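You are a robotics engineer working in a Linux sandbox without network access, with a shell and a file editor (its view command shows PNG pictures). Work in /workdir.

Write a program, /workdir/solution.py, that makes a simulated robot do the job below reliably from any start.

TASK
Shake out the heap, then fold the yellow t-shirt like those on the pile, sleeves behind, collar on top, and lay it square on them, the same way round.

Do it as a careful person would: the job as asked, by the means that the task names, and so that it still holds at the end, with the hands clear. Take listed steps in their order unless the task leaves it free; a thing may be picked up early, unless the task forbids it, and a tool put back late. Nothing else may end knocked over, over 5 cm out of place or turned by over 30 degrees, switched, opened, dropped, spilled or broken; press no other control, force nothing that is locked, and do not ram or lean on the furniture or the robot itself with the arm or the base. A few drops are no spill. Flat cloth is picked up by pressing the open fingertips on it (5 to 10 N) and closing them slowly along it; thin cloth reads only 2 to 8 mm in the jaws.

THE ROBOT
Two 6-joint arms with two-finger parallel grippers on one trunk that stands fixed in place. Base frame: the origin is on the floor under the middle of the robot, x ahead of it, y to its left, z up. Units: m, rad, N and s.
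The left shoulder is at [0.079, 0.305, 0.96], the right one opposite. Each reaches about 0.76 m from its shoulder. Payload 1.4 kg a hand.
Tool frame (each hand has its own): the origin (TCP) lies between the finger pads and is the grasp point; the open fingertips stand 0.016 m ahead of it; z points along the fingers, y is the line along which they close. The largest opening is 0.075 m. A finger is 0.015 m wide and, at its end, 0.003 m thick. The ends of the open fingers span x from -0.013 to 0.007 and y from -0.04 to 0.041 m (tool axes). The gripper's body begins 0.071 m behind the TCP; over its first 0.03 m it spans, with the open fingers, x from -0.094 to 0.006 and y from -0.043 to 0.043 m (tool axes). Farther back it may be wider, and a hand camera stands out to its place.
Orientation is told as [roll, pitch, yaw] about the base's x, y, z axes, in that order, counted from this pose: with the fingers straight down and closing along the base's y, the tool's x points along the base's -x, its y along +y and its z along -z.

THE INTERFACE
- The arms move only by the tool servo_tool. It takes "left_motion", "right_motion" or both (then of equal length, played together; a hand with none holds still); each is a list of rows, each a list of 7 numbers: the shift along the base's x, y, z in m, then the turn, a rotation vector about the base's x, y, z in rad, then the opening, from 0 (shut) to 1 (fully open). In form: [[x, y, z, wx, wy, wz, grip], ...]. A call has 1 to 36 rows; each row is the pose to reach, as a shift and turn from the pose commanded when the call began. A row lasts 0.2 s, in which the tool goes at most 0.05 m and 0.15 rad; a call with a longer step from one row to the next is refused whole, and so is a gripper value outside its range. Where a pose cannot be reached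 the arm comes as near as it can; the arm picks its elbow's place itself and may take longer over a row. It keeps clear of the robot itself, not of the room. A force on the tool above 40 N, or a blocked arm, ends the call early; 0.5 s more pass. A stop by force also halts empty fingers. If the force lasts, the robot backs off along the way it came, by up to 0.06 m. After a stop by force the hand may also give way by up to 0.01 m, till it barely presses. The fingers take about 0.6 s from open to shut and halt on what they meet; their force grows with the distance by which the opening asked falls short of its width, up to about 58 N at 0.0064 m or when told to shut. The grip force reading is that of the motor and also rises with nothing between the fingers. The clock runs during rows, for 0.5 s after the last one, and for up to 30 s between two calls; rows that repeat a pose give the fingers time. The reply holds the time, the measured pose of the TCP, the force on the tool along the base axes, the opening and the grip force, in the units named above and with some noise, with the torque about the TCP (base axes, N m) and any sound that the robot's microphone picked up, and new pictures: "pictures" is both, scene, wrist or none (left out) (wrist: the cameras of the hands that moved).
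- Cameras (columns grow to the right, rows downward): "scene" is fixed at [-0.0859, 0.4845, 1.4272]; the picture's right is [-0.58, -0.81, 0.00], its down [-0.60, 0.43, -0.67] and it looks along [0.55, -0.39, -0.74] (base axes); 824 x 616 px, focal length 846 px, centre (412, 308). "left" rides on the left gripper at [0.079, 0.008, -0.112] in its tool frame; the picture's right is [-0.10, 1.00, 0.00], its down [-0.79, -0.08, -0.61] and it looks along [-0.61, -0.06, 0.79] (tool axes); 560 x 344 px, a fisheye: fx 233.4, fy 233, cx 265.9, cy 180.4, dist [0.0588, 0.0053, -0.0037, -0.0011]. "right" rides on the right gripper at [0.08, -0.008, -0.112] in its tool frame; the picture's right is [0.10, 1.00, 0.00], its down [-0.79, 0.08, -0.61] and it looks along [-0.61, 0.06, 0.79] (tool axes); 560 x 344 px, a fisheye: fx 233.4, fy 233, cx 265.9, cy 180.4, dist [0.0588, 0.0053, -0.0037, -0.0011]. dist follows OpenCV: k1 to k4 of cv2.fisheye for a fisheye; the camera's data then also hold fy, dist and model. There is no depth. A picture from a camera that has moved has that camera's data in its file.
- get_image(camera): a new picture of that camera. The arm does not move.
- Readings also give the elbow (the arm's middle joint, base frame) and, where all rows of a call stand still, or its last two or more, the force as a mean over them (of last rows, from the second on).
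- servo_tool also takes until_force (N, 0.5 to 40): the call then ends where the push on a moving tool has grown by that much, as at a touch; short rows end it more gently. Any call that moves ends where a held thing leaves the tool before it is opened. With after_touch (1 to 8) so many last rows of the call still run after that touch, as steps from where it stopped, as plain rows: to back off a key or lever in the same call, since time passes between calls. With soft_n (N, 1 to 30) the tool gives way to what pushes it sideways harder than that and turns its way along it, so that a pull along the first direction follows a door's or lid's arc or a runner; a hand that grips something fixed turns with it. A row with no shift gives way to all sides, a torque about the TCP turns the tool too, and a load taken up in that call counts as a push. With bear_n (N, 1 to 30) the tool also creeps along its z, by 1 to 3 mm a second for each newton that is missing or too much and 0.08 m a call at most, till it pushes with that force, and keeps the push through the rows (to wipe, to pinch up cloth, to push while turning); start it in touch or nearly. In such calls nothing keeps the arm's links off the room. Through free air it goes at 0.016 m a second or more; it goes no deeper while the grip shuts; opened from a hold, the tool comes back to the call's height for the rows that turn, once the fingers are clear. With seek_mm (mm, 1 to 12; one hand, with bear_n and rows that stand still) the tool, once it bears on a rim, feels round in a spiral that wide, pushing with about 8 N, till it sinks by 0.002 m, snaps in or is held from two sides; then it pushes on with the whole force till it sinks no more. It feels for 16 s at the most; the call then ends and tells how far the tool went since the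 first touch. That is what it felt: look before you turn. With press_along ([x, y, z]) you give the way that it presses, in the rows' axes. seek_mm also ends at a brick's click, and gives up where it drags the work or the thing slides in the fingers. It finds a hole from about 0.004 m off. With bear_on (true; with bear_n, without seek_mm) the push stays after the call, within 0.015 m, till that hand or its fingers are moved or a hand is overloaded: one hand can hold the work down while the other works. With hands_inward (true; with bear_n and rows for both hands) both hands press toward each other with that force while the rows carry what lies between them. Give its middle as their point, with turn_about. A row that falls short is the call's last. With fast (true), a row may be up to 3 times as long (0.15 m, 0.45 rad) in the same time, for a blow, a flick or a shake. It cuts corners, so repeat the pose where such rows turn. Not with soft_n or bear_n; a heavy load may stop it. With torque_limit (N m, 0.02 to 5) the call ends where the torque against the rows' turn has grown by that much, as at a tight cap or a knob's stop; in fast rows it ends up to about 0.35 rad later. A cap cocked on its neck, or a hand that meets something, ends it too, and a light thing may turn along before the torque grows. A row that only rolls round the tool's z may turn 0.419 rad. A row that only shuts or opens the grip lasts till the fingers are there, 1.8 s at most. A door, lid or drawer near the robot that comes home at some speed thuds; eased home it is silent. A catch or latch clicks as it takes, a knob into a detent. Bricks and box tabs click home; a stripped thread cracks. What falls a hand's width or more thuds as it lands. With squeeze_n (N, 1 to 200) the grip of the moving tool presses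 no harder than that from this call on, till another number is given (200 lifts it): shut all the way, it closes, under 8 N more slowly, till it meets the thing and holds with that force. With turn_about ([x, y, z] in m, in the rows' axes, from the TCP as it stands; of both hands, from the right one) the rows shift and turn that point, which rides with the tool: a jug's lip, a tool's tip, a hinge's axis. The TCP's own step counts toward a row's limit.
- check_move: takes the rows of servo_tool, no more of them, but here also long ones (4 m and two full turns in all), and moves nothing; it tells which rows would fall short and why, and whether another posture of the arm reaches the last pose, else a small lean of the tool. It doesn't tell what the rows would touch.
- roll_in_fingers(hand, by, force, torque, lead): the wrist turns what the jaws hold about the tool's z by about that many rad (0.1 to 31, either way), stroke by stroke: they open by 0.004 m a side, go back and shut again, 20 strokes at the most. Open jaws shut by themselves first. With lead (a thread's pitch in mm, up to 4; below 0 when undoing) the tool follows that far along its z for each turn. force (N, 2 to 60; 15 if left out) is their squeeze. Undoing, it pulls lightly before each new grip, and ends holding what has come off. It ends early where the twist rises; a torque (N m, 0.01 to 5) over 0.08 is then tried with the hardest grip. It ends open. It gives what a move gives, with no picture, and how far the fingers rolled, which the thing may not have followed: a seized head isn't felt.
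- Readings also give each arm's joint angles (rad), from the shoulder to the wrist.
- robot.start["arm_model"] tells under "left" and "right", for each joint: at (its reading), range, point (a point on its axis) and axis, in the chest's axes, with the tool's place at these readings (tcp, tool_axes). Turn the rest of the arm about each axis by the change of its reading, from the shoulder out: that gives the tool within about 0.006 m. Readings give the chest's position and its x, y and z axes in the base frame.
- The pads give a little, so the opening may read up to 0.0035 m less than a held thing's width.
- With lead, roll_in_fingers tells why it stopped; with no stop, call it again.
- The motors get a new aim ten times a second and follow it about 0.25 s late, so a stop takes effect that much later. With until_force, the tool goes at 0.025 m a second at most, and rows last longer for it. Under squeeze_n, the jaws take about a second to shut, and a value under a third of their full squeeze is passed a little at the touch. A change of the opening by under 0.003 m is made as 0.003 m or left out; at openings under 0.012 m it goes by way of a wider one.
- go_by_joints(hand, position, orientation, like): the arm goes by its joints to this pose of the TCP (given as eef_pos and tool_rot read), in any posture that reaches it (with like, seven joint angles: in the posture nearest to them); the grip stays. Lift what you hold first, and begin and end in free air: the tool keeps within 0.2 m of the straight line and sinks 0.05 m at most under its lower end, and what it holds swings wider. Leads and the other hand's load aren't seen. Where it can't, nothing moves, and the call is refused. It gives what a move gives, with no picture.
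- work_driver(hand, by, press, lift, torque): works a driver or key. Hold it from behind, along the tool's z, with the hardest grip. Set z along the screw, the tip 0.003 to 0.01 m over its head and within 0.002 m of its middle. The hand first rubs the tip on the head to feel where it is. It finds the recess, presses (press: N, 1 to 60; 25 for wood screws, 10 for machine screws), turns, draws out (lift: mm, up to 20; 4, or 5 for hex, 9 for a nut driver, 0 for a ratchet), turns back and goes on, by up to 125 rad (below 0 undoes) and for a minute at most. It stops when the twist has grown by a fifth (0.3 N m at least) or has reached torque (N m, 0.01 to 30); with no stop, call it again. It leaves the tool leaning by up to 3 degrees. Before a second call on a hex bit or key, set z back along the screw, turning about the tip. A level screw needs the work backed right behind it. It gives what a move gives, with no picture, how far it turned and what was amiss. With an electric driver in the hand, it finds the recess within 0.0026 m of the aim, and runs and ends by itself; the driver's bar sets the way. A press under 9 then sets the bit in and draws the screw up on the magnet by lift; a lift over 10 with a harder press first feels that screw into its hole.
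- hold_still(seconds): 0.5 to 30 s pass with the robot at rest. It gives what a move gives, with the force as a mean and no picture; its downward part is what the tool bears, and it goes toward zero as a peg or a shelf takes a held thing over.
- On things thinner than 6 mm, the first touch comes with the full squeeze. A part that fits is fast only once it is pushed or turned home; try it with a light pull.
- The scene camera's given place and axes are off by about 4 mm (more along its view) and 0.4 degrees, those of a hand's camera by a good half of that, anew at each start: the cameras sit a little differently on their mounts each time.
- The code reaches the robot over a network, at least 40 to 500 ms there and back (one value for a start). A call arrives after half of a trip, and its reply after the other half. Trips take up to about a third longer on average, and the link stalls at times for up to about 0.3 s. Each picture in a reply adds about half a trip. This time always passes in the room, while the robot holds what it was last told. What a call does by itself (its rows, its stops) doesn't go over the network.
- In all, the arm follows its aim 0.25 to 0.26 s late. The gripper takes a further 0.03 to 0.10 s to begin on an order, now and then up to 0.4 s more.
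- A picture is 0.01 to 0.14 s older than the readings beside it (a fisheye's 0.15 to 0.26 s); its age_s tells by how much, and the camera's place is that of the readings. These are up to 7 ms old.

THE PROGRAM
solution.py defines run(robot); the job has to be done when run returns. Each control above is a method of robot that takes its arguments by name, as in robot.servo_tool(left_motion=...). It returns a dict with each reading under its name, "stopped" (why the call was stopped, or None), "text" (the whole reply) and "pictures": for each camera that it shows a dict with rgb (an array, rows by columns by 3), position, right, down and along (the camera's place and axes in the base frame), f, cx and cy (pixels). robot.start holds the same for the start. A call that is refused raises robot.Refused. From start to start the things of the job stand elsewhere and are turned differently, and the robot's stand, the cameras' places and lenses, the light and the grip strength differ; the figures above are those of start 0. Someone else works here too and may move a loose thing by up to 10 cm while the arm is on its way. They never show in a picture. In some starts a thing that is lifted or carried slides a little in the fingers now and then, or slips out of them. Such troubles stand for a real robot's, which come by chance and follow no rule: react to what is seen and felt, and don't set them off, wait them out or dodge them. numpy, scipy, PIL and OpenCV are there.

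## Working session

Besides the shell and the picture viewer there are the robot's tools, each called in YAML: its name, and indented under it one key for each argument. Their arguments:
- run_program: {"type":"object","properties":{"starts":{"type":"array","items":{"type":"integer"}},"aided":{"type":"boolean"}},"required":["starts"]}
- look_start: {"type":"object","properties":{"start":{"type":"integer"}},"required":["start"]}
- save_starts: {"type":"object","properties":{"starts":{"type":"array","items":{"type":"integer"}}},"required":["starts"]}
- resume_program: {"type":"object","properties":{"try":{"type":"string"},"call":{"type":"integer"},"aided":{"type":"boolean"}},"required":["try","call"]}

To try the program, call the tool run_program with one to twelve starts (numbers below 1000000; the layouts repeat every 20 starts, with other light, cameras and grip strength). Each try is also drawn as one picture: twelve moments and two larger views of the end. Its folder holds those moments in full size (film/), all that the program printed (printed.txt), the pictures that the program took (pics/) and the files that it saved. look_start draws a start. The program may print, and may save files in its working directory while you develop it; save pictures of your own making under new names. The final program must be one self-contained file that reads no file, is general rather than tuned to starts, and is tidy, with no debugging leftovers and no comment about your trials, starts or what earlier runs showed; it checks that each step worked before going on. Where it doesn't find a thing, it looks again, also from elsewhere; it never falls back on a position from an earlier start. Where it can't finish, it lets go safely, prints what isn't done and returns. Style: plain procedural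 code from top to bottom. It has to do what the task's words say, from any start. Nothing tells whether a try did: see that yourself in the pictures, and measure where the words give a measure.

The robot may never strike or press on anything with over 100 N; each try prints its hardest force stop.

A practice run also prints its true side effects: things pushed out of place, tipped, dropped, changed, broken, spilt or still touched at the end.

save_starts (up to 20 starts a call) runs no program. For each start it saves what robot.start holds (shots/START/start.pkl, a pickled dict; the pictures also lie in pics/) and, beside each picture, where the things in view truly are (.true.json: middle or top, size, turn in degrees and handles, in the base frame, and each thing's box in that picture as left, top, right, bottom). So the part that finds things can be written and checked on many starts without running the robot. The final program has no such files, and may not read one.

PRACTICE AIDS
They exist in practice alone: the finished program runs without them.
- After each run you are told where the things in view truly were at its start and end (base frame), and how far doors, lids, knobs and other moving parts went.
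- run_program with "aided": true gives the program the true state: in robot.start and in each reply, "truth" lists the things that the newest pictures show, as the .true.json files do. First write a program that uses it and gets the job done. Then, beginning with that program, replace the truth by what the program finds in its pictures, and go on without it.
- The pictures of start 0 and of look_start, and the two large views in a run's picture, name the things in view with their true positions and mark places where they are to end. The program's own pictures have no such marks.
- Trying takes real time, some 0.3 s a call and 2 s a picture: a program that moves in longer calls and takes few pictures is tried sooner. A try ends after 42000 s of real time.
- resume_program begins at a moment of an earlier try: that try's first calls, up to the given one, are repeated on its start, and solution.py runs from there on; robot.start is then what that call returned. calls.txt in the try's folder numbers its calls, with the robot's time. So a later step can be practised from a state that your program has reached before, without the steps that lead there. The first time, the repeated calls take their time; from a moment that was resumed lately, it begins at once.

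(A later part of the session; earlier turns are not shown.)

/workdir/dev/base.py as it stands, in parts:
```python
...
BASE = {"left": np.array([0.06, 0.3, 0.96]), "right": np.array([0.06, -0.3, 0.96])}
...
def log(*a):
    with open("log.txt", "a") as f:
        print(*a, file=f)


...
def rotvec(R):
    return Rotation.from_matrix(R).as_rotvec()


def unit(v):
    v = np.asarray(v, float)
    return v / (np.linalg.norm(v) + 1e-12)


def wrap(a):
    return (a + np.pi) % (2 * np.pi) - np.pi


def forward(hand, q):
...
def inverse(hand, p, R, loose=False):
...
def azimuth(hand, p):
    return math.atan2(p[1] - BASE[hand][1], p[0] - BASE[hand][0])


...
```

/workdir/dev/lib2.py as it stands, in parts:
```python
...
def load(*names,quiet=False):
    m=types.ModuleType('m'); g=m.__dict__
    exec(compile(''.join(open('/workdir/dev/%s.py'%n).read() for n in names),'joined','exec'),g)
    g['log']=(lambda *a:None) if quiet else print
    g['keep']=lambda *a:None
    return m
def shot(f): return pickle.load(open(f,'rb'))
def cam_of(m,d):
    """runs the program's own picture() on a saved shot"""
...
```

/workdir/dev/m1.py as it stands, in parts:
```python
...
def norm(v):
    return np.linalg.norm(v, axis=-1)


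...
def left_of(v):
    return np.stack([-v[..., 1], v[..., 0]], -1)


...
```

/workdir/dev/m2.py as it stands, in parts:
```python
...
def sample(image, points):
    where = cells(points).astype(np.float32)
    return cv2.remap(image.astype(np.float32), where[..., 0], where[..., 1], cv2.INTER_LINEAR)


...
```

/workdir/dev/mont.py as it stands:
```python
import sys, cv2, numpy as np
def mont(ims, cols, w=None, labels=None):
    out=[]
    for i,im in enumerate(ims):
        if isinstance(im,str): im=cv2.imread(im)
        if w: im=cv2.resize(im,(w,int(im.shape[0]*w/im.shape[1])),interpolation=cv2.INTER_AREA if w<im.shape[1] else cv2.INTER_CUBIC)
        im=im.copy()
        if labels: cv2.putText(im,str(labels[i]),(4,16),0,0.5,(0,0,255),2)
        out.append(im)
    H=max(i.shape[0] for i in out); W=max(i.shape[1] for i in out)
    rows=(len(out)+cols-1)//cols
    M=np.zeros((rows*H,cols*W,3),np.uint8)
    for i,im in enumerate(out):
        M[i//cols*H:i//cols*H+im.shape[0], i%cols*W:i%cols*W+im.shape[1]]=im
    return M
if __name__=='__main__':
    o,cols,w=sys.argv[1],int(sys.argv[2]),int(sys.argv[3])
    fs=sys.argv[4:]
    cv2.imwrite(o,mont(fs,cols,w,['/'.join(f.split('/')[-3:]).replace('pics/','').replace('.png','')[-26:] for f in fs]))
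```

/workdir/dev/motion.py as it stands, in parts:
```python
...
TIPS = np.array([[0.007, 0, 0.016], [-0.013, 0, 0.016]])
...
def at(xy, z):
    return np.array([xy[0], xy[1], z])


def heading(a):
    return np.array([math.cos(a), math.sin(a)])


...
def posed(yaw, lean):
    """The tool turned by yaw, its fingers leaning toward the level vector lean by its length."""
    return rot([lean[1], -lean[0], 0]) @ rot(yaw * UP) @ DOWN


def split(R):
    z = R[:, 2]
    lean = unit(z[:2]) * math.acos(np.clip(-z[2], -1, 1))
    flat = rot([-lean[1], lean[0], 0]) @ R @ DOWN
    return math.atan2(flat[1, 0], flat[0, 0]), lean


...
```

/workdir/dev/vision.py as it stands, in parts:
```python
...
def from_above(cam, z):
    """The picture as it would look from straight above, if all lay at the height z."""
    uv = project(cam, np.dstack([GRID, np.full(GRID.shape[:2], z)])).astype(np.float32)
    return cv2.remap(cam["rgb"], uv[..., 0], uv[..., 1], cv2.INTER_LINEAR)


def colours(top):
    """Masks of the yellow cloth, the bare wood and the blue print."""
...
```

View /workdir/view/a.png

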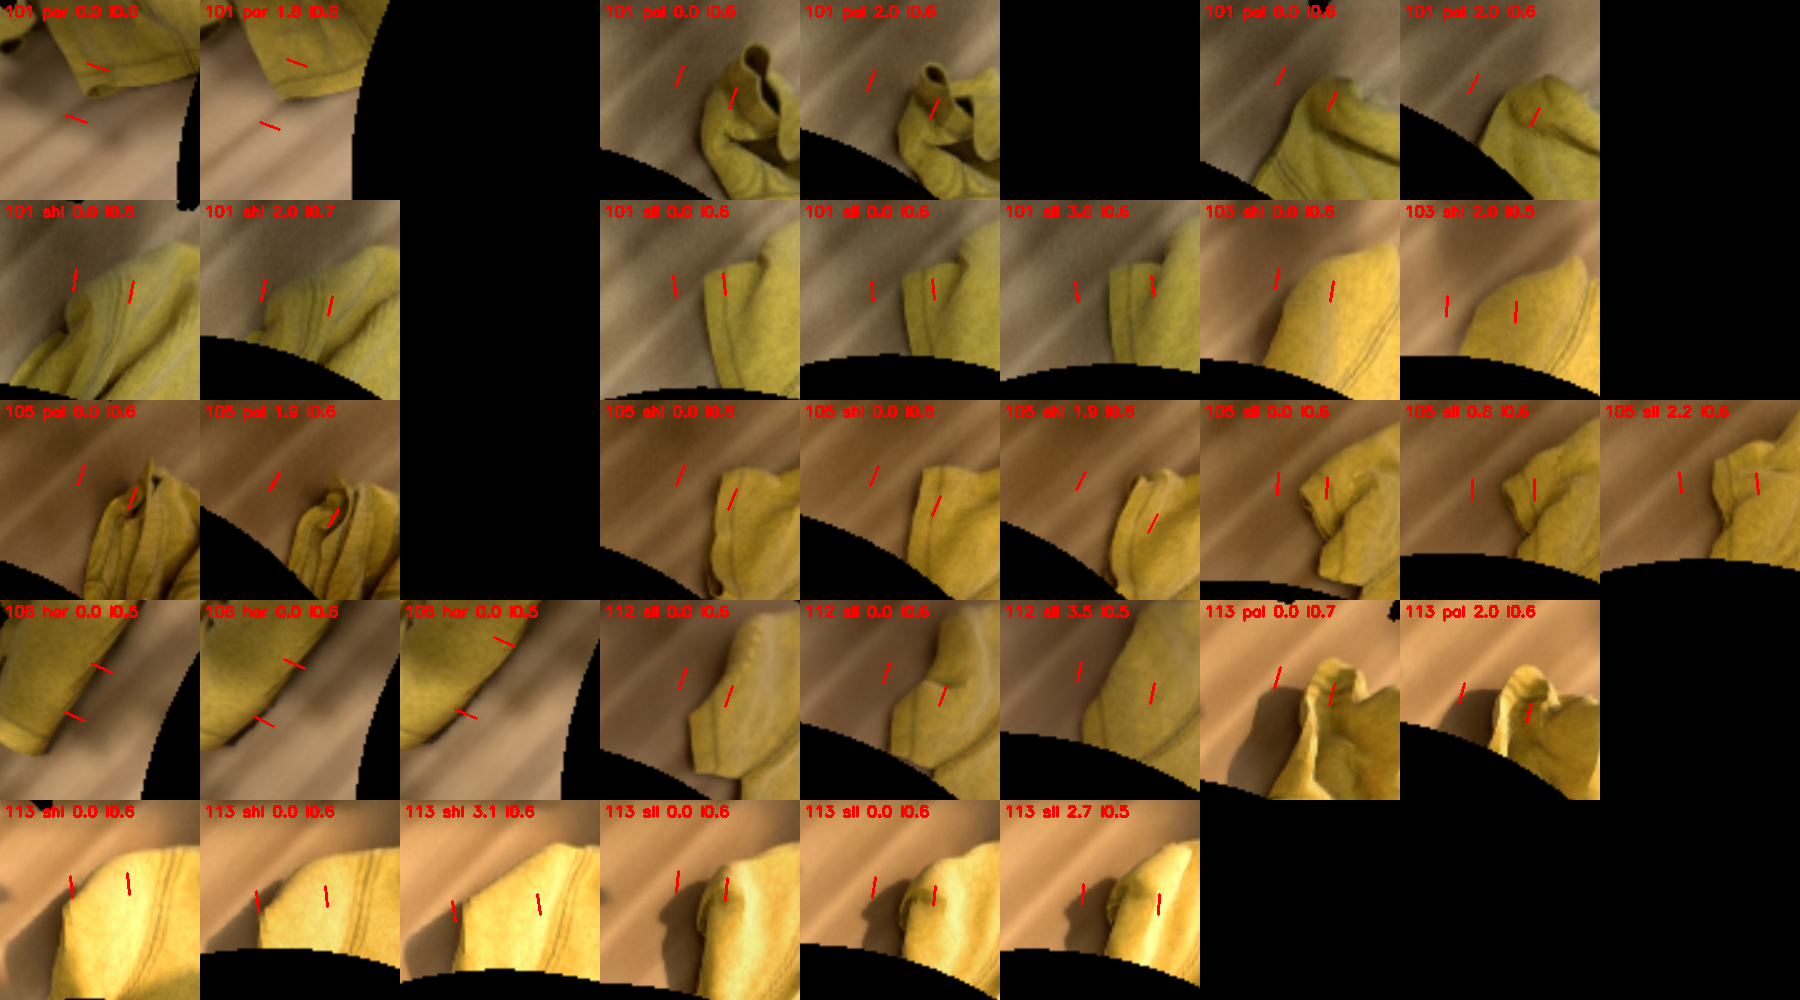

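```bash
cd /workdir; cat > /tmp/t78.py <<'EOF'
import sys,re; sys.path.insert(0,'/workdir/dev')
from lib2 import *
m=load('m1','m2','m3','m4',quiet=True)
pat=re.compile(r'  t=([\d.]+) \((\d+)s\) (left|right) to \[([^\]]*)\] y(\S+) \[([^\]]*)\] err \[([^\]]*)\] \[([^\]]*)\] F \[([^\]]*)\] open (\S+)')
rec=pickle.load(open('/tmp/pinches.pkl','rb')); out=[]; cache={}
for q in [q for q in rec if q['r']>0.5 and q['move'] not in('flip','tow','lay','towon')][int(sys.argv[1])::2]:
    r='runs/%s_start%s'%(q['run'],q['s'])
    if r not in cache: cache[r]=[k for k in map(pat.match,open(r+'/log.txt')) if k]
    L=[k for k in cache[r] if k[3]==q['h']]
    f=[f for f in sorted(glob.glob(r+'/shot_*_%s_hover.pkl'%q['h'])) if int(f.split('_')[-3])<q['t']][-1]; d=shot(f); cam=cam_of(m,d)
    c=m.colours(m.from_above(cam,0.744)); cloth=c['yellow']|c['blue']
    j=[j for j,k in enumerate(L) if float(k[1])==q['t']][0]; k=L[j-1]
    p=np.array(k[4].split(),float)+np.array(k[7].split(),float); R=d['pose'][1]; o=float(k[10])
    p2=np.array(L[j][4].split(),float)+np.array(L[j][7].split(),float)
    axis=m.unit((np.array(L[j][4].split(),float)-np.array(k[4].split(),float))[:2]); tips=m.TIPS@R.T; low=tips[tips[:,2].argmin()]
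    inner=(p+low)[:2]+axis*o/2; lean=m.unit(R[:2,2]); side=m.left_of(axis); side=side*np.sign(side@lean)
    def run(a,way):
        s=m.sample(cloth,(a+np.arange(0,0.08,0.002)[:,None]*way)[None])[0]>0.5
        return 0.002*(np.argmin(s) if not s.all() else 40)
    q.update(bite=run(inner,-axis),far=run(inner-0.008*axis,side),near=run(inner-0.008*axis,-side),cam_side=float(R[2,0]),drift=(p2-p)[:2]@axis/(o/2),side_drift=(p2-p)[:2]@side,op=o,rerr=np.array(L[j][8].split(),float)@np.cross(m.at(axis,0),m.UP),rerr0=np.array(k[8].split(),float)@np.cross(m.at(axis,0),m.UP))
    out.append(q)
pickle.dump(out,open('/tmp/p%s.pkl'%sys.argv[1],'wb'))
EOF
python3 /tmp/t78.py 0 & python3 /tmp/t78.py 1; wait; cat > /tmp/t79.py <<'EOF'
import pickle,numpy as np
R=pickle.load(open('/tmp/p0.pkl','rb'))+pickle.load(open('/tmp/p1.pkl','rb'))
def tab(key,edges,X):
    print(key.ljust(9),' | '.join('%.3f: %d+%d/%d'%(a,sum(q['o']<0.001 for q in x),sum(0.001<=q['o']<0.00195 for q in x),len(x)) for a,b in zip(edges,edges[1:]) for x in [[q for q in X if a<=q[key]<b]] if x))
for h in ('left','right'):
    X=[q for q in R if q['h']==h and q['att']==0]; print(h,len(X))
    tab('far',[0,.004,.01,.016,.022,.03,.04,.06,.1],X); tab('bite',[0,.008,.014,.02,.026,.034,.1],X); tab('lean',[0,.2,.35,.45,.55,.65,.9],X); tab('cam_side',[-1,-.5,-.3,0,.3,.5,1],X)
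    tab('F',[0,6,8,10,12,20],X); tab('Fc',[-9,0,2,4,6,8,20],X); tab('zm',[.74,.752,.754,.756,.758,.76,.765,.8],X); tab('rerr',[-1,-.04,-.02,0,.02,.04,1],X); tab('side_drift',[-1,-.006,-.003,0,.003,.006,1],X); tab('att',[0,1,2,3],[q for q in R if q['h']==h])
EOF
python3 /tmp/t79.py
```

```text
left 123
far       0.000: 1+0/3 | 0.010: 1+0/1 | 0.016: 2+1/10 | 0.022: 12+5/38 | 0.030: 10+6/43 | 0.040: 5+2/21 | 0.060: 1+0/7
bite      0.000: 1+0/3 | 0.008: 1+0/1 | 0.014: 8+4/19 | 0.020: 14+6/67 | 0.026: 4+3/23 | 0.034: 4+1/10
lean      0.200: 0+2/14 | 0.350: 0+3/21 | 0.450: 3+4/16 | 0.550: 20+5/58 | 0.650: 9+0/14
cam_side  -1.000: 32+9/84 | -0.500: 0+2/17 | -0.300: 0+2/13 | 0.000: 0+1/6 | 0.300: 0+0/3
F         0.000: 0+0/14 | 6.000: 3+3/29 | 8.000: 11+3/36 | 10.000: 9+3/21 | 12.000: 9+5/23
Fc        -9.000: 0+0/1 | 0.000: 0+0/3 | 2.000: 9+2/33 | 4.000: 11+7/40 | 6.000: 6+3/24 | 8.000: 6+2/22
zm        0.740: 0+0/7 | 0.752: 0+0/9 | 0.754: 0+1/9 | 0.756: 3+0/16 | 0.758: 0+0/12 | 0.760: 13+11/45 | 0.765: 16+2/25
rerr      -1.000: 18+0/18 | -0.040: 8+7/32 | -0.020: 6+7/70 | 0.000: 0+0/3
side_drift 0.000: 11+1/17 | 0.003: 14+7/59 | 0.006: 7+6/47
att       0.000: 32+14/123 | 1.000: 19+9/40 | 2.000: 7+3/19
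right 266
far       0.000: 1+2/14 | 0.004: 0+0/5 | 0.010: 0+0/8 | 0.016: 1+1/9 | 0.022: 2+5/58 | 0.030: 1+5/63 | 0.040: 0+3/33 | 0.060: 2+4/76
bite      0.000: 1+1/14 | 0.008: 1+1/8 | 0.014: 1+2/23 | 0.020: 2+7/88 | 0.026: 2+9/117 | 0.034: 0+0/16
lean      0.000: 1+2/56 | 0.200: 2+8/124 | 0.350: 0+2/25 | 0.450: 2+4/25 | 0.550: 2+2/21 | 0.650: 0+2/15
cam_side  -1.000: 2+4/39 | -0.500: 3+8/41 | -0.300: 2+8/147 | 0.000: 0+0/36 | 0.300: 0+0/3
F         0.000: 0+1/13 | 6.000: 0+4/40 | 8.000: 4+4/81 | 10.000: 2+5/64 | 12.000: 1+6/68
Fc        2.000: 0+2/24 | 4.000: 4+6/55 | 6.000: 1+6/56 | 8.000: 2+6/131
zm        0.752: 0+0/1 | 0.754: 2+2/13 | 0.756: 0+3/31 | 0.758: 2+4/74 | 0.760: 0+10/93 | 0.765: 3+1/54
rerr      -1.000: 1+0/1 | -0.040: 0+1/2 | -0.020: 5+12/137 | 0.000: 1+7/125 | 0.020: 0+0/1
side_drift -0.006: 0+0/3 | -0.003: 1+3/53 | 0.000: 2+7/109 | 0.003: 1+5/62 | 0.006: 3+5/39
att       0.000: 7+20/266 | 1.000: 5+11/22 | 2.000: 1+0/6
```

```bash
cd /workdir; cat >> /tmp/t79.py <<'EOF'
print()
for q in R: q['defl']=q['zm']-q['zcmd']
X=[q for q in R if q['h']=='left' and q['lean']>0.5]
tab('defl',[-1,.002,.004,.006,.008,.01,.012,.02],[q for q in X if q['att']==0]); tab('r',[.5,.54,.56,.58,.6,.62,.7],[q for q in X if q['att']==0]); tab('rerr0',[-1,-.02,-.01,0,.01,.02,1],[q for q in X if q['att']==0])
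for s in sorted({q['s'] for q in X},key=int):
    print(s,' '.join('%s%d[z%.0f d%.0f F%.0f l%.1f e%.0f dr%.1f]%.1f'%(q['move'][:2],q['att'],q['zm']*1000-750,q['defl']*1000,q['F'],q['lean'],q['rerr']*100,q['drift'],q['o']*1000) for q in X if q['s']==s)[:420])
EOF
python3 /tmp/t79.py | tail -n +24
```

```text
defl      -1.000: 0+0/1 | 0.002: 6+1/21 | 0.004: 5+0/13 | 0.006: 8+5/31 | 0.008: 11+2/16 | 0.010: 2+0/4
r         0.500: 1+2/6 | 0.540: 2+1/15 | 0.560: 8+1/19 | 0.580: 8+1/25 | 0.600: 6+3/12 | 0.620: 7+0/9
rerr0     -0.010: 9+1/23 | 0.000: 20+5/53 | 0.010: 3+2/10
44 pa0[z5 d7 F7 l0.5 e-2 dr0.7]4.8
45 pa2[z14 d9 F9 l0.6 e-3 dr0.8]2.7 pa0[z13 d8 F13 l0.6 e-3 dr0.6]0.0 pa1[z16 d11 F12 l0.5 e-9 dr0.3]0.0
47 pa0[z-1 d3 F7 l0.6 e-2 dr0.7]2.6
49 sl0[z14 d9 F13 l0.5 e-8 dr-0.0]0.0 sl1[z16 d11 F12 l0.6 e-3 dr0.7]1.4
50 sl0[z3 d1 F6 l0.6 e-2 dr0.7]2.9
52 pa0[z11 d6 F9 l0.6 e-3 dr0.5]2.4
57 pa0[z11 d6 F9 l0.6 e-3 dr0.6]2.8 pa0[z9 d4 F8 l0.6 e-1 dr0.7]2.2 sl0[z9 d7 F7 l0.6 e-2 dr0.7]3.7
58 pa0[z12 d7 F12 l0.5 e-4 dr0.4]1.6 pa0[z12 d7 F14 l0.5 e-2 dr0.8]1.8 sl0[z14 d3 F9 l0.6 e-2 dr0.8]1.9 pa0[z15 d10 F12 l0.7 e-7 dr0.1]0.0 pa1[z17 d12 F11 l0.6 e-2 dr0.9]1.3
59 sl0[z7 d2 F8 l0.6 e-1 dr0.8]0.6 sl1[z10 d5 F5 l0.6 e-0 dr1.0]3.1
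61 pa2[z14 d9 F8 l0.5 e-7 dr0.5]0.0 sh0[z13 d8 F15 l0.7 e-10 dr-0.1]0.0 sh1[z16 d11 F12 l0.7 e-4 dr0.6]2.0 sl1[z16 d11 F14 l0.7 e-6 dr0.2]0.0 sl0[z16 d4 F10 l0.8 e-3 dr0.5]0.0 sl2[z14 d9 F10 l0.7 e-6 dr0.5]0.0 sl1[z16 d11 F13 l0.7 e-7 dr0.3]0.0 sl0[z15 d10 F13 l0.8 e-6 dr-0.1]0.0 sl2[z15 d10 F9 l0.7 e-6 dr0.5]0.0 sl1[z16 d11 F13 l0.7 e-7 dr0.2]0.0 sl0[z16 d5 F10 l0.8 e-4 dr0.2]0.0 sl2[z14 d9 F10 l0.7 e-5 dr0.6]0.0 pa0[z
62 sl0[z3 d3 F6 l0.6 e-1 dr0.8]2.1 pa0[z3 d3 F7 l0.6 e-1 dr0.7]2.8
63 sh0[z12 d7 F12 l0.6 e-1 dr0.9]1.9 sh1[z14 d9 F11 l0.6 e-2 dr0.9]2.2
65 sl0[z14 d9 F12 l0.6 e-3 dr0.6]1.6 sh0[z15 d4 F10 l0.6 e-1 dr0.9]0.0 sh1[z17 d12 F13 l0.6 e-6 dr0.5]0.0 sh2[z15 d10 F11 l0.5 e-3 dr0.8]1.4 sl1[z17 d12 F13 l0.6 e-2 dr0.7]2.0
66 sh0[z5 d4 F8 l0.5 e-1 dr0.8]2.2 sl0[z5 d4 F5 l0.6 e-1 dr0.7]3.3
67 pa0[z0 d3 F8 l0.6 e-2 dr0.7]2.3
68 pa0[z16 d8 F10 l0.6 e-2 dr0.8]2.7 sh0[z12 d7 F12 l0.6 e-8 dr0.1]0.0 sh1[z14 d9 F11 l0.6 e-3 dr0.7]2.3 sl0[z12 d7 F11 l0.6 e-3 dr0.5]2.3
71 sl0[z12 d7 F11 l0.6 e-1 dr0.8]2.1 pa0[z12 d7 F9 l0.6 e-2 dr0.6]2.9 tu0[z12 d7 F11 l0.6 e-1 dr0.7]3.1
72 pa0[z16 d5 F8 l0.7 e-1 dr0.8]2.6 pa1[z13 d8 F7 l0.6 e-2 dr0.9]1.6 pa0[z11 d6 F9 l0.6 e-3 dr0.5]0.0 pa2[z12 d7 F7 l0.6 e-2 dr0.8]2.1 pa0[z12 d7 F11 l0.5 e-3 dr0.6]1.5 pa1[z14 d9 F9 l0.6 e-8 dr0.4]0.0 pa1[z14 d9 F7 l0.6 e-3 dr0.7]0.0
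73 pa0[z16 d11 F14 l0.6 e-3 dr0.6]4.1 sl0[z20 d7 F10 l0.6 e-3 dr0.6]0.0 tu0[z20 d8 F10 l0.6 e-0 dr1.0]0.0 pa0[z20 d7 F8 l0.5 e-2 dr0.7]0.0 pa1[z21 d16 F14 l0.5 e-11 dr0.1]0.0 pa2[z18 d13 F14 l0.5 e-4 dr0.7]2.6 sl1[z21 d9 F8 l0.5 e-2 dr0.8]1.5 tu1[z22 d11 F10 l0.7 e-1 dr0.7]3.3
76 sl0[z11 d6 F11 l0.6 e-1 dr0.8]3.4
79 sl1[z9 d9 F8 l0.5 e-1 dr0.9]3.5 sl0[z7 d2 F8 l0.6 e-1 dr0.8]0.0 sl2[z7 d7 F8 l0.5 e-1 dr0.9]2.0 pa0[z8 d3 F7 l0.6 e-1 dr0.9]2.1 sl0[z7 d2 F6 l0.5 e-1 dr0.9]0.0 sh0[z7 d2 F6 l0.6 e-2 dr0.7]3.0 sl1[z10 d5 F6 l0.6 e-1 dr0.9]0.0 tu0[z7 d2 F7 l0.5 e-1 dr0.8]3.4
82 sh0[z3 d2 F7 l0.6 e-1 dr0.7]2.6 sl0[z2 d6 F7 l0.7 e-1 dr0.6]4.0
100 sl0[z4 d3 F5 l0.5 e-1 dr0.8]2.7 pa1[z7 d7 F9 l0.6 e-2 dr0.8]1.7
101 pa0[z12 d7 F14 l0.6 e-4 dr0.6]2.3 sh0[z15 d4 F9 l0.6 e-6 dr0.3]0.0 sh1[z16 d11 F14 l0.7 e-3 dr0.8]2.0 sl1[z16 d11 F12 l0.6 e-9 dr0.2]0.0 tu0[z14 d9 F14 l0.7 e-1 dr0.8]2.9 sl0[z17 d4 F9 l0.5 e-0 dr0.8]2.5 pa0[z15 d3 F9 l0.6 e-4 dr0.5]0.0 pa1[z15 d10 F10 l0.6 e-3 dr0.8]2.0 pa0[z13 d8 F9 l0.6 e-8 dr0.1]0.0 pa1[z16 d11 F10 l0.6 e-4 dr0.6]2.0 sl0[z15 d3 F8 l0.6 e-5 dr0.4]0.0 sl2[z14 d9 F9 l0.6 e-1 dr0.9]3.8 tu0[z13 d8 F15
102 sh0[z3 d4 F6 l0.6 e-1 dr0.7]3.9 sl0[z3 d5 F8 l0.6 e-2 dr0.7]2.6
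103 sh0[z12 d7 F11 l0.6 e-7 dr0.2]0.0 sh1[z14 d9 F9 l0.5 e-1 dr0.9]2.0 sl0[z11 d6 F12 l0.5 e-1 dr0.8]2.8
105 pa0[z13 d8 F11 l0.6 e-9 dr-0.1]0.0 pa1[z15 d10 F11 l0.6 e-2 dr0.7]1.9 sh2[z13 d8 F7 l0.6 e-3 dr0.8]1.9 sl1[z15 d10 F14 l0.6 e-4 dr0.7]0.8 tu0[z14 d9 F12 l0.6 e-0 dr0.8]1.8 sh0[z13 d8 F13 l0.6 e-3 dr0.6]0.0 sh1[z15 d10 F11 l0.6 e-8 dr0.2]0.0 sl0[z14 d9 F10 l0.6 e-8 dr-0.1]0.0 sl2[z14 d9 F11 l0.6 e-2 dr0.8]2.2 tu1[z16 d11 F13 l0.6 e-1 dr0.9]1.8
106 sl0[z5 d3 F7 l0.5 e-2 dr0.8]2.2
107 pa0[z1 d6 F8 l0.6 e-1 dr0.8]2.6 sl0[z-2 d6 F6 l0.6 e-2 dr0.8]3.2 sh0[z-1 d2 F5 l0.6 e-1 dr0.9]3.8 tu0[z-1 d6 F5 l0.6 e-2 dr0.7]3.5
108 sl0[z12 d7 F12 l0.6 e-2 dr0.6]2.3
112 sl1[z15 d10 F10 l0.6 e-3 dr0.6]0.0 tu0[z15 d10 F9 l0.7 e-1 dr0.9]2.3 pa0[z12 d7 F12 l0.5 e-3 dr0.6]2.2 sl0[z12 d7 F13 l0.6 e-2 dr0.7]0.0 sl2[z13 d8 F10 l0.5 e-3 dr0.8]3.5
113 pa0[z19 d6 F10 l0.7 e-7 dr0.1]0.0 pa1[z22 d9 F9 l0.6 e-2 dr0.9]2.0 pa0[z17 d6 F10 l0.6 e-3 dr0.5]1.6 sh0[z20 d7 F12 l0.6 e-10 dr-0.1]0.0 sh1[z22 d9 F14 l0.6 e-10 dr0.1]0.0 sl0[z21 d8 F11 l0.6 e-7 dr0.1]0.0 sl2[z20 d8 F7 l0.5 e-1 dr0.8]2.7 pa1[z18 d13 F14 l0.6 e-5 dr0.5]1.6 sh2[z19 d8 F10 l0.6 e-1 dr0.9]3.1 sl1[z23 d11 F10 l0.6 e-6 dr0.4]0.0
114 sh0[z7 d2 F5 l0.6 e-1 dr0.8]3.6 sl0[z6 d6 F8 l0.6 e-1 dr0.9]3.6
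119 pa0[z7 d5 F9 l0.6 e-2 dr0.9]2.8 pa0[z7 d2 F7 l0.6 e-2 dr0.8]2.8 sl0[z8 d3 F5 l0.6 e-1 dr0.8]2.2
```

```bash
cd /workdir; cat > /tmp/t80.py <<'EOF'
import sys,re,glob,pickle; sys.path.insert(0,'/workdir/dev')
from lib2 import *
m=load('m1',quiet=True)
pat=re.compile(r'  t=([\d.]+) \((\d+)s\) (left|right) to \[([^\]]*)\] y(\S+) \[([^\]]*)\] err \[([^\]]*)\] \[([^\]]*)\] F \[([^\]]*)\] open (\S+)')
rec=[]
for r in sorted(glob.glob('runs/04[238]_*')):
    L=open(r+'/log.txt').read().split('\n'); move=None; att={}; hist={'left':[],'right':[]}; shift={}; Rs={}; air={}; lastF={}
    for l in L:
        if l.startswith('MOVE'): move=l.split()[1]
        if l.startswith('PINCH'):
            h=l.split()[1]; att[h]=0; a=re.search(r'\((-?[\d.e-]+), array\(\[([^\]]*)\]\)\) r',l)
            if a: Rs[h]=m.posed(float(a[1]),np.array(a[2].split(','),float))
        if l.startswith('shift'):
            w=l.split(); h=w[2] if w[1]=='again' else w[1]; hist[h]=[]; shift[h]=np.array(re.search(r'\[([^\]]*)\]',l)[1].split(),float); air[h]=lastF.get(h)
        k=pat.match(l)
        if k: lastF[k[3]]=float(k[9].split(',')[2])
        if k and shift.get(k[3]) is not None:
            h=k[3]; p=np.array(k[4].split(),float); e=np.array(k[7].split(),float); F=np.array(k[9].split(','),float); o=float(k[10])
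            if p[2]>0.8: continue
            hist[h].append((p,e,F,o,np.array(k[8].split(),float)))
            if o<0.02 and len(hist[h])>1:
                R=Rs[h]; z0=0.74-(m.TIPS@R.T)[:,2].min(); out=m.heading(m.azimuth(h,p))
                rec.append(dict(run=r[5:8],s=r.split('start')[1],t=float(k[1]),h=h,move=move,att=att.get(h,0),r=np.linalg.norm(p[:2]-m.BASE[h][:2]),o=o,xy=p[:2],R=R,z0=z0,lean=m.split(R)[1],lo=m.split(R)[1]@out,ls=m.split(R)[1]@m.left_of(out),
                    roll=m.wrap(m.split(R)[0]-m.azimuth(h,p)),steps=[(a[0][2]-z0,a[0][2]+a[1][2]-z0,a[2][2]) for a in hist[h][:-1]],air=air[h],shift=shift[h],out=out,Fc=F[2],zc=p[2]+e[2]-z0,
                    drift=1+(e[:2]-hist[h][-2][1][:2])@m.unit((p-hist[h][-2][0])[:2])/(hist[h][-2][3]/2)))
                att[h]=att.get(h,0)+1; shift[h]=None
pickle.dump(rec,open('/tmp/pinches2.pkl','wb'))
for s in ('101','102','107','113'):
  for h in ('left','right'):
    X=sorted([q for q in rec if q['s']==s and q['h']==h and q['att']==0 and q['move'] not in('flip','tow','lay')],key=lambda q:q['r'])
    print(s,h[0],' '.join('%.2f/%.1f:%.0f,%.0f,F%.0f'%(q['r'],q['lo'],q['steps'][0][0]*1000,q['steps'][0][1]*1000,q['steps'][0][2]) for q in X))
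EOF
python3 /tmp/t80.py
```

```text
101 l 0.25/-0.1:-3,0,F17 0.27/-0.0:-3,2,F11 0.28/0.0:-3,-1,F7 0.29/0.2:-3,2,F19 0.30/-0.0:-3,-2,F10 0.31/0.1:-3,2,F21 0.31/0.4:-1,3,F30 0.32/-0.1:-2,-2,F5 0.32/-0.1:-4,0,F16 0.39/0.1:-5,0,F15 0.41/-0.1:-5,-1,F9 0.41/0.0:-5,1,F12 0.41/-0.0:-5,2,F11 0.44/-0.0:-5,2,F13 0.46/0.0:-5,2,F7 0.56/0.4:-2,5,F14 0.57/0.4:-2,6,F9 0.58/0.5:-2,6,F15 0.59/0.5:-2,8,F18 0.60/0.5:-2,6,F15 0.61/0.5:-2,6,F16 0.63/0.6:-2,6,F15 0.63/0.6:-2,7,F14
101 r 0.49/0.2:-5,5,F17 0.51/0.1:-4,7,F15 0.51/0.2:-3,9,F25 0.53/0.1:-5,1,F14 0.53/0.0:-3,3,F12 0.54/0.3:-4,7,F21 0.54/0.2:-4,4,F13 0.54/0.1:-5,2,F12 0.54/0.1:-5,2,F12 0.60/0.5:-2,11,F14 0.62/0.6:-2,10,F22 0.63/0.6:-2,7,F6
102 l 0.22/-0.2:-1,2,F18 0.27/0.0:-3,1,F23 0.28/-0.1:-2,2,F16 0.29/0.5:-0,-1,F3 0.30/-0.0:-3,1,F16 0.30/0.4:-1,-1,F3 0.31/0.0:-3,1,F14 0.31/-0.1:-4,0,F14 0.32/-0.1:-4,3,F21 0.34/-0.0:-4,1,F13 0.36/0.0:-4,2,F17 0.38/-0.1:-5,1,F14 0.45/-0.1:-5,2,F11 0.47/0.0:-5,0,F10 0.51/0.2:-5,0,F8 0.52/0.3:-4,-1,F6 0.57/0.5:-2,-2,F3 0.57/0.5:-2,-2,F-0
102 r 0.50/0.3:-2,1,F4 0.51/-0.0:-3,-0,F11 0.51/0.2:-4,1,F6 0.51/0.2:-5,3,F14 0.52/0.1:-5,2,F14 0.53/0.0:-2,2,F10 0.53/0.2:-4,2,F8 0.54/0.4:-4,3,F11 0.59/0.6:-2,4,F12 0.62/0.6:-2,-1,F5
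107 l 0.22/-0.1:-1,3,F18 0.27/0.2:-3,-1,F11 0.30/-0.0:-3,0,F15 0.30/-0.0:-3,0,F16 0.31/-0.1:-2,2,F13 0.31/-0.1:-4,0,F13 0.33/-0.0:-3,0,F12 0.35/-0.1:-5,3,F18 0.35/-0.0:-4,-1,F10 0.40/0.1:-5,0,F14 0.41/-0.1:-5,2,F13 0.52/0.3:-4,-1,F4 0.52/0.0:-1,-4,F3 0.55/0.4:-2,-1,F2 0.59/0.5:-2,-3,F2 0.59/0.5:-2,-3,F3 0.60/0.5:-2,-3,F2
107 r 0.50/0.2:-3,-3,F3 0.50/0.2:-5,3,F13 0.51/0.2:-4,5,F9 0.51/0.1:-4,0,F9 0.52/0.1:-5,0,F12 0.52/0.2:-5,1,F11 0.53/0.3:-4,1,F9 0.53/0.3:-4,4,F14 0.60/0.6:-2,4,F8
113 l 0.25/-0.0:-2,-1,F8 0.27/-0.0:-3,2,F14 0.30/0.0:-3,-1,F6 0.31/-0.0:-3,-1,F6 0.31/-0.0:-3,-2,F6 0.31/-0.1:-4,1,F12 0.31/-0.1:-4,0,F16 0.31/-0.1:-4,0,F13 0.32/-0.1:-4,1,F14 0.32/-0.1:-3,-2,F7 0.33/-0.1:-4,1,F15 0.35/-0.1:-4,0,F12 0.37/-0.0:-5,2,F15 0.42/-0.0:-5,3,F13 0.51/0.3:-3,8,F18 0.54/0.3:-2,9,F15 0.58/0.5:-2,11,F19 0.60/0.5:-2,11,F17 0.62/0.6:-2,11,F21
113 r 0.47/0.2:-5,3,F15 0.47/0.1:-6,4,F18 0.48/0.1:-5,4,F17 0.50/0.2:-4,-1,F11 0.50/0.3:-3,-2,F4 0.53/0.3:-4,2,F9 0.54/0.3:-4,2,F12 0.58/0.5:-2,-1,F4 0.58/0.4:-2,5,F5
```

```bash
cd /workdir; cat > /tmp/t81.py <<'EOF'
import pickle,numpy as np,glob,re
np.set_printoptions(precision=2,suppress=True,linewidth=200)
rec=[q for q in pickle.load(open('/tmp/pinches2.pkl','rb')) if q['att']==0 and q['move'] not in('flip','tow','lay','towon')]
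# the touch height: measured height on the first firm step, less the give per newton
for q in rec:
    st=next((s for s in q['steps'] if s[2]>5),q['steps'][-1]); q['zm'],q['F'],q['zc0']=st[1],st[2],st[0]
for h in ('left','right'):
    X=[q for q in rec if q['h']==h]; S=sorted({q['s'] for q in X},key=int); I=np.array([[q['s']==s for s in S] for q in X],float)
    y=np.array([q['zm'] for q in X])*1000; r=np.array([q['r'] for q in X]); lo=np.array([q['lo'] for q in X]); ls=np.array([q['ls'] for q in X]); F=np.array([q['F'] for q in X]); ro=np.array([q['roll'] for q in X])
    G=np.column_stack([r-0.45,lo,ls,F-8,np.ones(len(r))])
    for name,cols in (('none',[]),('const',[1+0*r]),('r',[r]),('lo',[lo]),('const+r',[1+0*r,r-0.45]),('const+lo',[1+0*r,lo]),('r+lo',[r,lo]),('r+lo+ls',[r,lo,ls]),('c+r+lo+ls',[1+0*r,r-.45,lo,ls])):
        A=np.column_stack([G]+[I*c[:,None] for c in cols]); x,_,rk,_=np.linalg.lstsq(A,y,rcond=None); res=y-A@x
        print(h,name,'rms %.2f'%np.sqrt((res**2).sum()/(len(y)-rk)),'far %.2f'%res[r>0.55].std(),x[:5] if not cols else [round(x[5+i*len(S):5+(i+1)*len(S)].std(),1) for i in range(len(cols))])
        if name=='const+lo' and h=='left': slope=dict(zip(S,x[5+len(S):]))
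E=[]
for s in slope:
    L=[l for l in open(glob.glob('runs/04[238]_start%s/log.txt'%s)[0]) if l.startswith('eps')]
    E.append([slope[s],*(np.array(L[-1].strip()[5:-1].split(),float)*100)])
E=np.array(E); print(np.corrcoef(E.T)[0]); print(E[np.argsort(E[:,0])].T)
EOF
python3 /tmp/t81.py
```

```text
left none rms 2.13 far 4.20 [17.3  -3.06  0.28  0.24  1.02]
left const rms 2.00 far 3.35 [np.float64(0.9)]
left r rms 1.82 far 2.57 [np.float64(3.0)]
left lo rms 1.14 far 0.74 [np.float64(9.4)]
left const+r rms 1.27 far 1.16 [np.float64(1.7), np.float64(14.6)]
left const+lo rms 1.14 far 0.75 [np.float64(0.3), np.float64(9.2)]
left r+lo rms 1.13 far 0.74 [np.float64(0.9), np.float64(8.9)]
left r+lo+ls rms 1.09 far 0.74 [np.float64(0.9), np.float64(8.9), np.float64(3.2)]
left c+r+lo+ls rms 0.99 far 0.70 [np.float64(0.9), np.float64(7.8), np.float64(6.7), np.float64(3.0)]
right none rms 2.12 far 2.70 [20.87  3.14 -1.61  0.58 -1.97]
right const rms 1.79 far 2.18 [np.float64(1.6)]
right r rms 1.76 far 2.11 [np.float64(3.0)]
right lo rms 1.67 far 1.80 [np.float64(6.5)]
right const+r rms 1.66 far 1.73 [np.float64(2.0), np.float64(23.7)]
right const+lo rms 1.64 far 1.68 [np.float64(1.3), np.float64(6.5)]
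right r+lo rms 1.64 far 1.69 [np.float64(2.7), np.float64(6.6)]
right r+lo+ls rms 1.53 far 1.49 [np.float64(2.8), np.float64(6.9), np.float64(8.1)]
right c+r+lo+ls rms 1.51 far 1.32 [np.float64(1.9), np.float64(36.8), np.float64(9.7), np.float64(8.9)]
[ 1.   -0.6   0.89  0.48]
[[-17.38 -17.08 -15.82 -12.69 -12.37 -11.24 -10.15  -9.34  -8.09  -6.47  -5.94  -5.6   -3.41  -3.05  -2.67  -1.6   -0.76   0.09   2.7    2.8    3.83   4.98   5.58   5.64   7.52   7.53   7.68   7.92
    8.03   8.05   8.91   9.16   9.53  10.06  15.66  16.46]
 [  0.9    2.2    2.3    1.1   -0.1    0.     0.3    0.6    0.8   -0.8   -0.6    3.2   -0.5   -0.     1.7    0.2   -0.5   -1.8   -1.2   -1.1   -0.1   -3.1   -2.7   -1.4   -1.2   -0.8   -0.6   -0.4
   -0.7   -3.6   -1.4    0.2    1.6    0.2   -2.2   -1.9 ]
 [ -4.1   -4.4   -4.    -3.3   -1.6   -4.4   -4.5   -4.3   -1.4   -2.    -2.6   -2.5    3.9    2.3    2.     3.6    2.8   -2.5    3.7    4.6    4.3    4.     3.4    0.7    3.3    5.4    4.8    2.9
    4.1    8.3    6.6    6.     4.6    5.2    6.1    7.2 ]
 [ -2.1   -1.4   -1.3   -2.4   -3.5    0.2    0.8    1.     1.7    0.8    1.     4.9   -4.8   -3.6   -3.8   -4.5   -3.4    3.6   -0.6   -0.5    1.7   -1.1   -0.7    3.5    3.2    3.1    3.4    3.9
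    2.5   -3.1    0.4    0.5    3.8    0.8    5.6    4.3 ]]
```

```bash
cd /workdir; cat >> /tmp/t81.py <<'EOF'
import sys; sys.path.insert(0,'/workdir/dev')
from lib2 import *
m=load('m1','m2',quiet=True)
d=shot(glob.glob('runs/048_start100/shot_001*')[0]); cam=cam_of(m,d); p,R=d['pose']; q=m.inverse('left',p,R)
J=np.column_stack([m.rotvec(m.forward('left',q+1e-4*e)[1]@m.forward('left',q)[1].T)/1e-4 for e in np.eye(6)[3:]])
M=np.linalg.solve(J,cam['axes']); print('eps->joints',M)
Q=E[:,1:]@M.T/100; A=np.column_stack([Q,np.ones(len(Q))]); x=np.linalg.lstsq(A,E[:,0],rcond=None)[0]; print('slope on joints',x,'res',(E[:,0]-A@x).std()); print('sd',Q.std(0)*100,'mean',Q.mean(0)*100, np.corrcoef(Q.T))
A=A[:,[0,3]]; x=np.linalg.lstsq(A,E[:,0],rcond=None)[0]; print(x,(E[:,0]-A@x).std()); print(Q[np.argsort(E[:,0])].T*100)
EOF
python3 /tmp/t81.py | tail -16; head -30 dev/ba.py
```

```text
 [ -2.1   -1.4   -1.3   -2.4   -3.5    0.2    0.8    1.     1.7    0.8    1.     4.9   -4.8   -3.6   -3.8   -4.5   -3.4    3.6   -0.6   -0.5    1.7   -1.1   -0.7    3.5    3.2    3.1    3.4    3.9
    2.5   -3.1    0.4    0.5    3.8    0.8    5.6    4.3 ]]
eps->joints [[-0.212  0.773  0.601]
 [-0.977 -0.168 -0.128]
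 [-0.012 -0.561  0.83 ]]
slope on joints [232.828  33.732 -12.914  -3.722] res 1.8053011354330233
sd [3.815 1.243 3.042] mean [ 1.55  -0.012 -0.583] [[ 1.     0.021 -0.221]
 [ 0.021  1.    -0.254]
 [-0.221 -0.254  1.   ]]
[235.345  -3.69 ] 1.9140862252700936
[[-4.624 -4.711 -4.362 -4.228 -3.32  -3.283 -3.063 -2.851 -0.23  -0.896 -1.282  0.334  0.236 -0.386 -1.098  0.036  0.227  0.612  2.755  3.49   4.369  3.089  2.781  2.942  4.73   6.21   5.883  4.672
   4.822  5.318  5.641  4.899  5.503  4.46   8.551  8.556]
 [ 0.079 -1.231 -1.409 -0.213  0.815  0.714  0.361  0.008 -0.765  1.015  0.895 -3.336  0.449  0.075 -1.511 -0.224  0.454  1.718  0.628  0.366 -0.843  2.499  2.157  0.802  0.208 -0.523 -0.656 -0.596
  -0.325  2.521  0.208 -1.268 -2.824 -1.172  0.407  0.096]
 [ 0.548  1.281  1.138 -0.153 -2.006  2.637  3.187  3.237  2.187  1.797  2.297  5.432 -6.168 -4.28  -4.298 -5.759 -4.388  4.414 -2.561 -2.984 -1.002 -3.121 -2.457  2.53   0.818 -0.449  0.135  1.614
  -0.218 -7.189 -3.357 -2.956  0.552 -2.258  1.251 -0.45 ]]
"""ba.py runs... -> per try: flipped view, tow stop (wrist), final view"""
import sys; sys.path.insert(0,'/workdir/dev')
from lib2 import *
import final
m=final.m; ims=[]; names=[]
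for r in sys.argv[1:]:
    fs=sorted(glob.glob(r+'/shot_*_flipped.pkl')); ps=sorted(glob.glob(r+'/shot_*_left_pile.pkl')); ts=sorted(glob.glob(r+'/shot_*_left_towing.pkl'))
    if len(fs)<2 or not ts: continue
    d=shot(fs[0]); cam=cam_of(m,d); v=m.read_view([cam],0.755); fo=m.find_folded(v,'yellow')
    im,P=final.rect(cam,d['eps'],fo,0.755,0.16,0.001); cv2.rectangle(im,P((0.0945,0.1145)),P((-0.0945,-0.1145)),(0,0,255),1); ims.append(im); names.append(r[-2:]+' flipped')
    d=shot(ts[-1]); p,R=d['pose']; way=m.heading(m.split(R)[0]-np.pi/2)
    im,P=final.rect(cam_of(m,d),np.zeros(3),(p[:2]+0.09*way,way),0.77,0.16,0.001); ims.append(im); names.append('stop %.1f'%(1000*d['opening']))
    d=shot(fs[-1]); cp=cam_of(m,shot(ps[-1])); cam=cam_of(m,d); pile=m.find_folded(m.read_view([cp],m.PILE_Z-0.01),'pale')
    im,P=final.rect(cam,d['eps'],pile,0.795,0.16,0.001); cv2.rectangle(im,P((0.0945,0.1145)),P((-0.0945,-0.1145)),(0,0,255),1); ims.append(im); names.append('final')
cv2.imwrite('/workdir/view/a.png',mont(ims,6,None,names))
```

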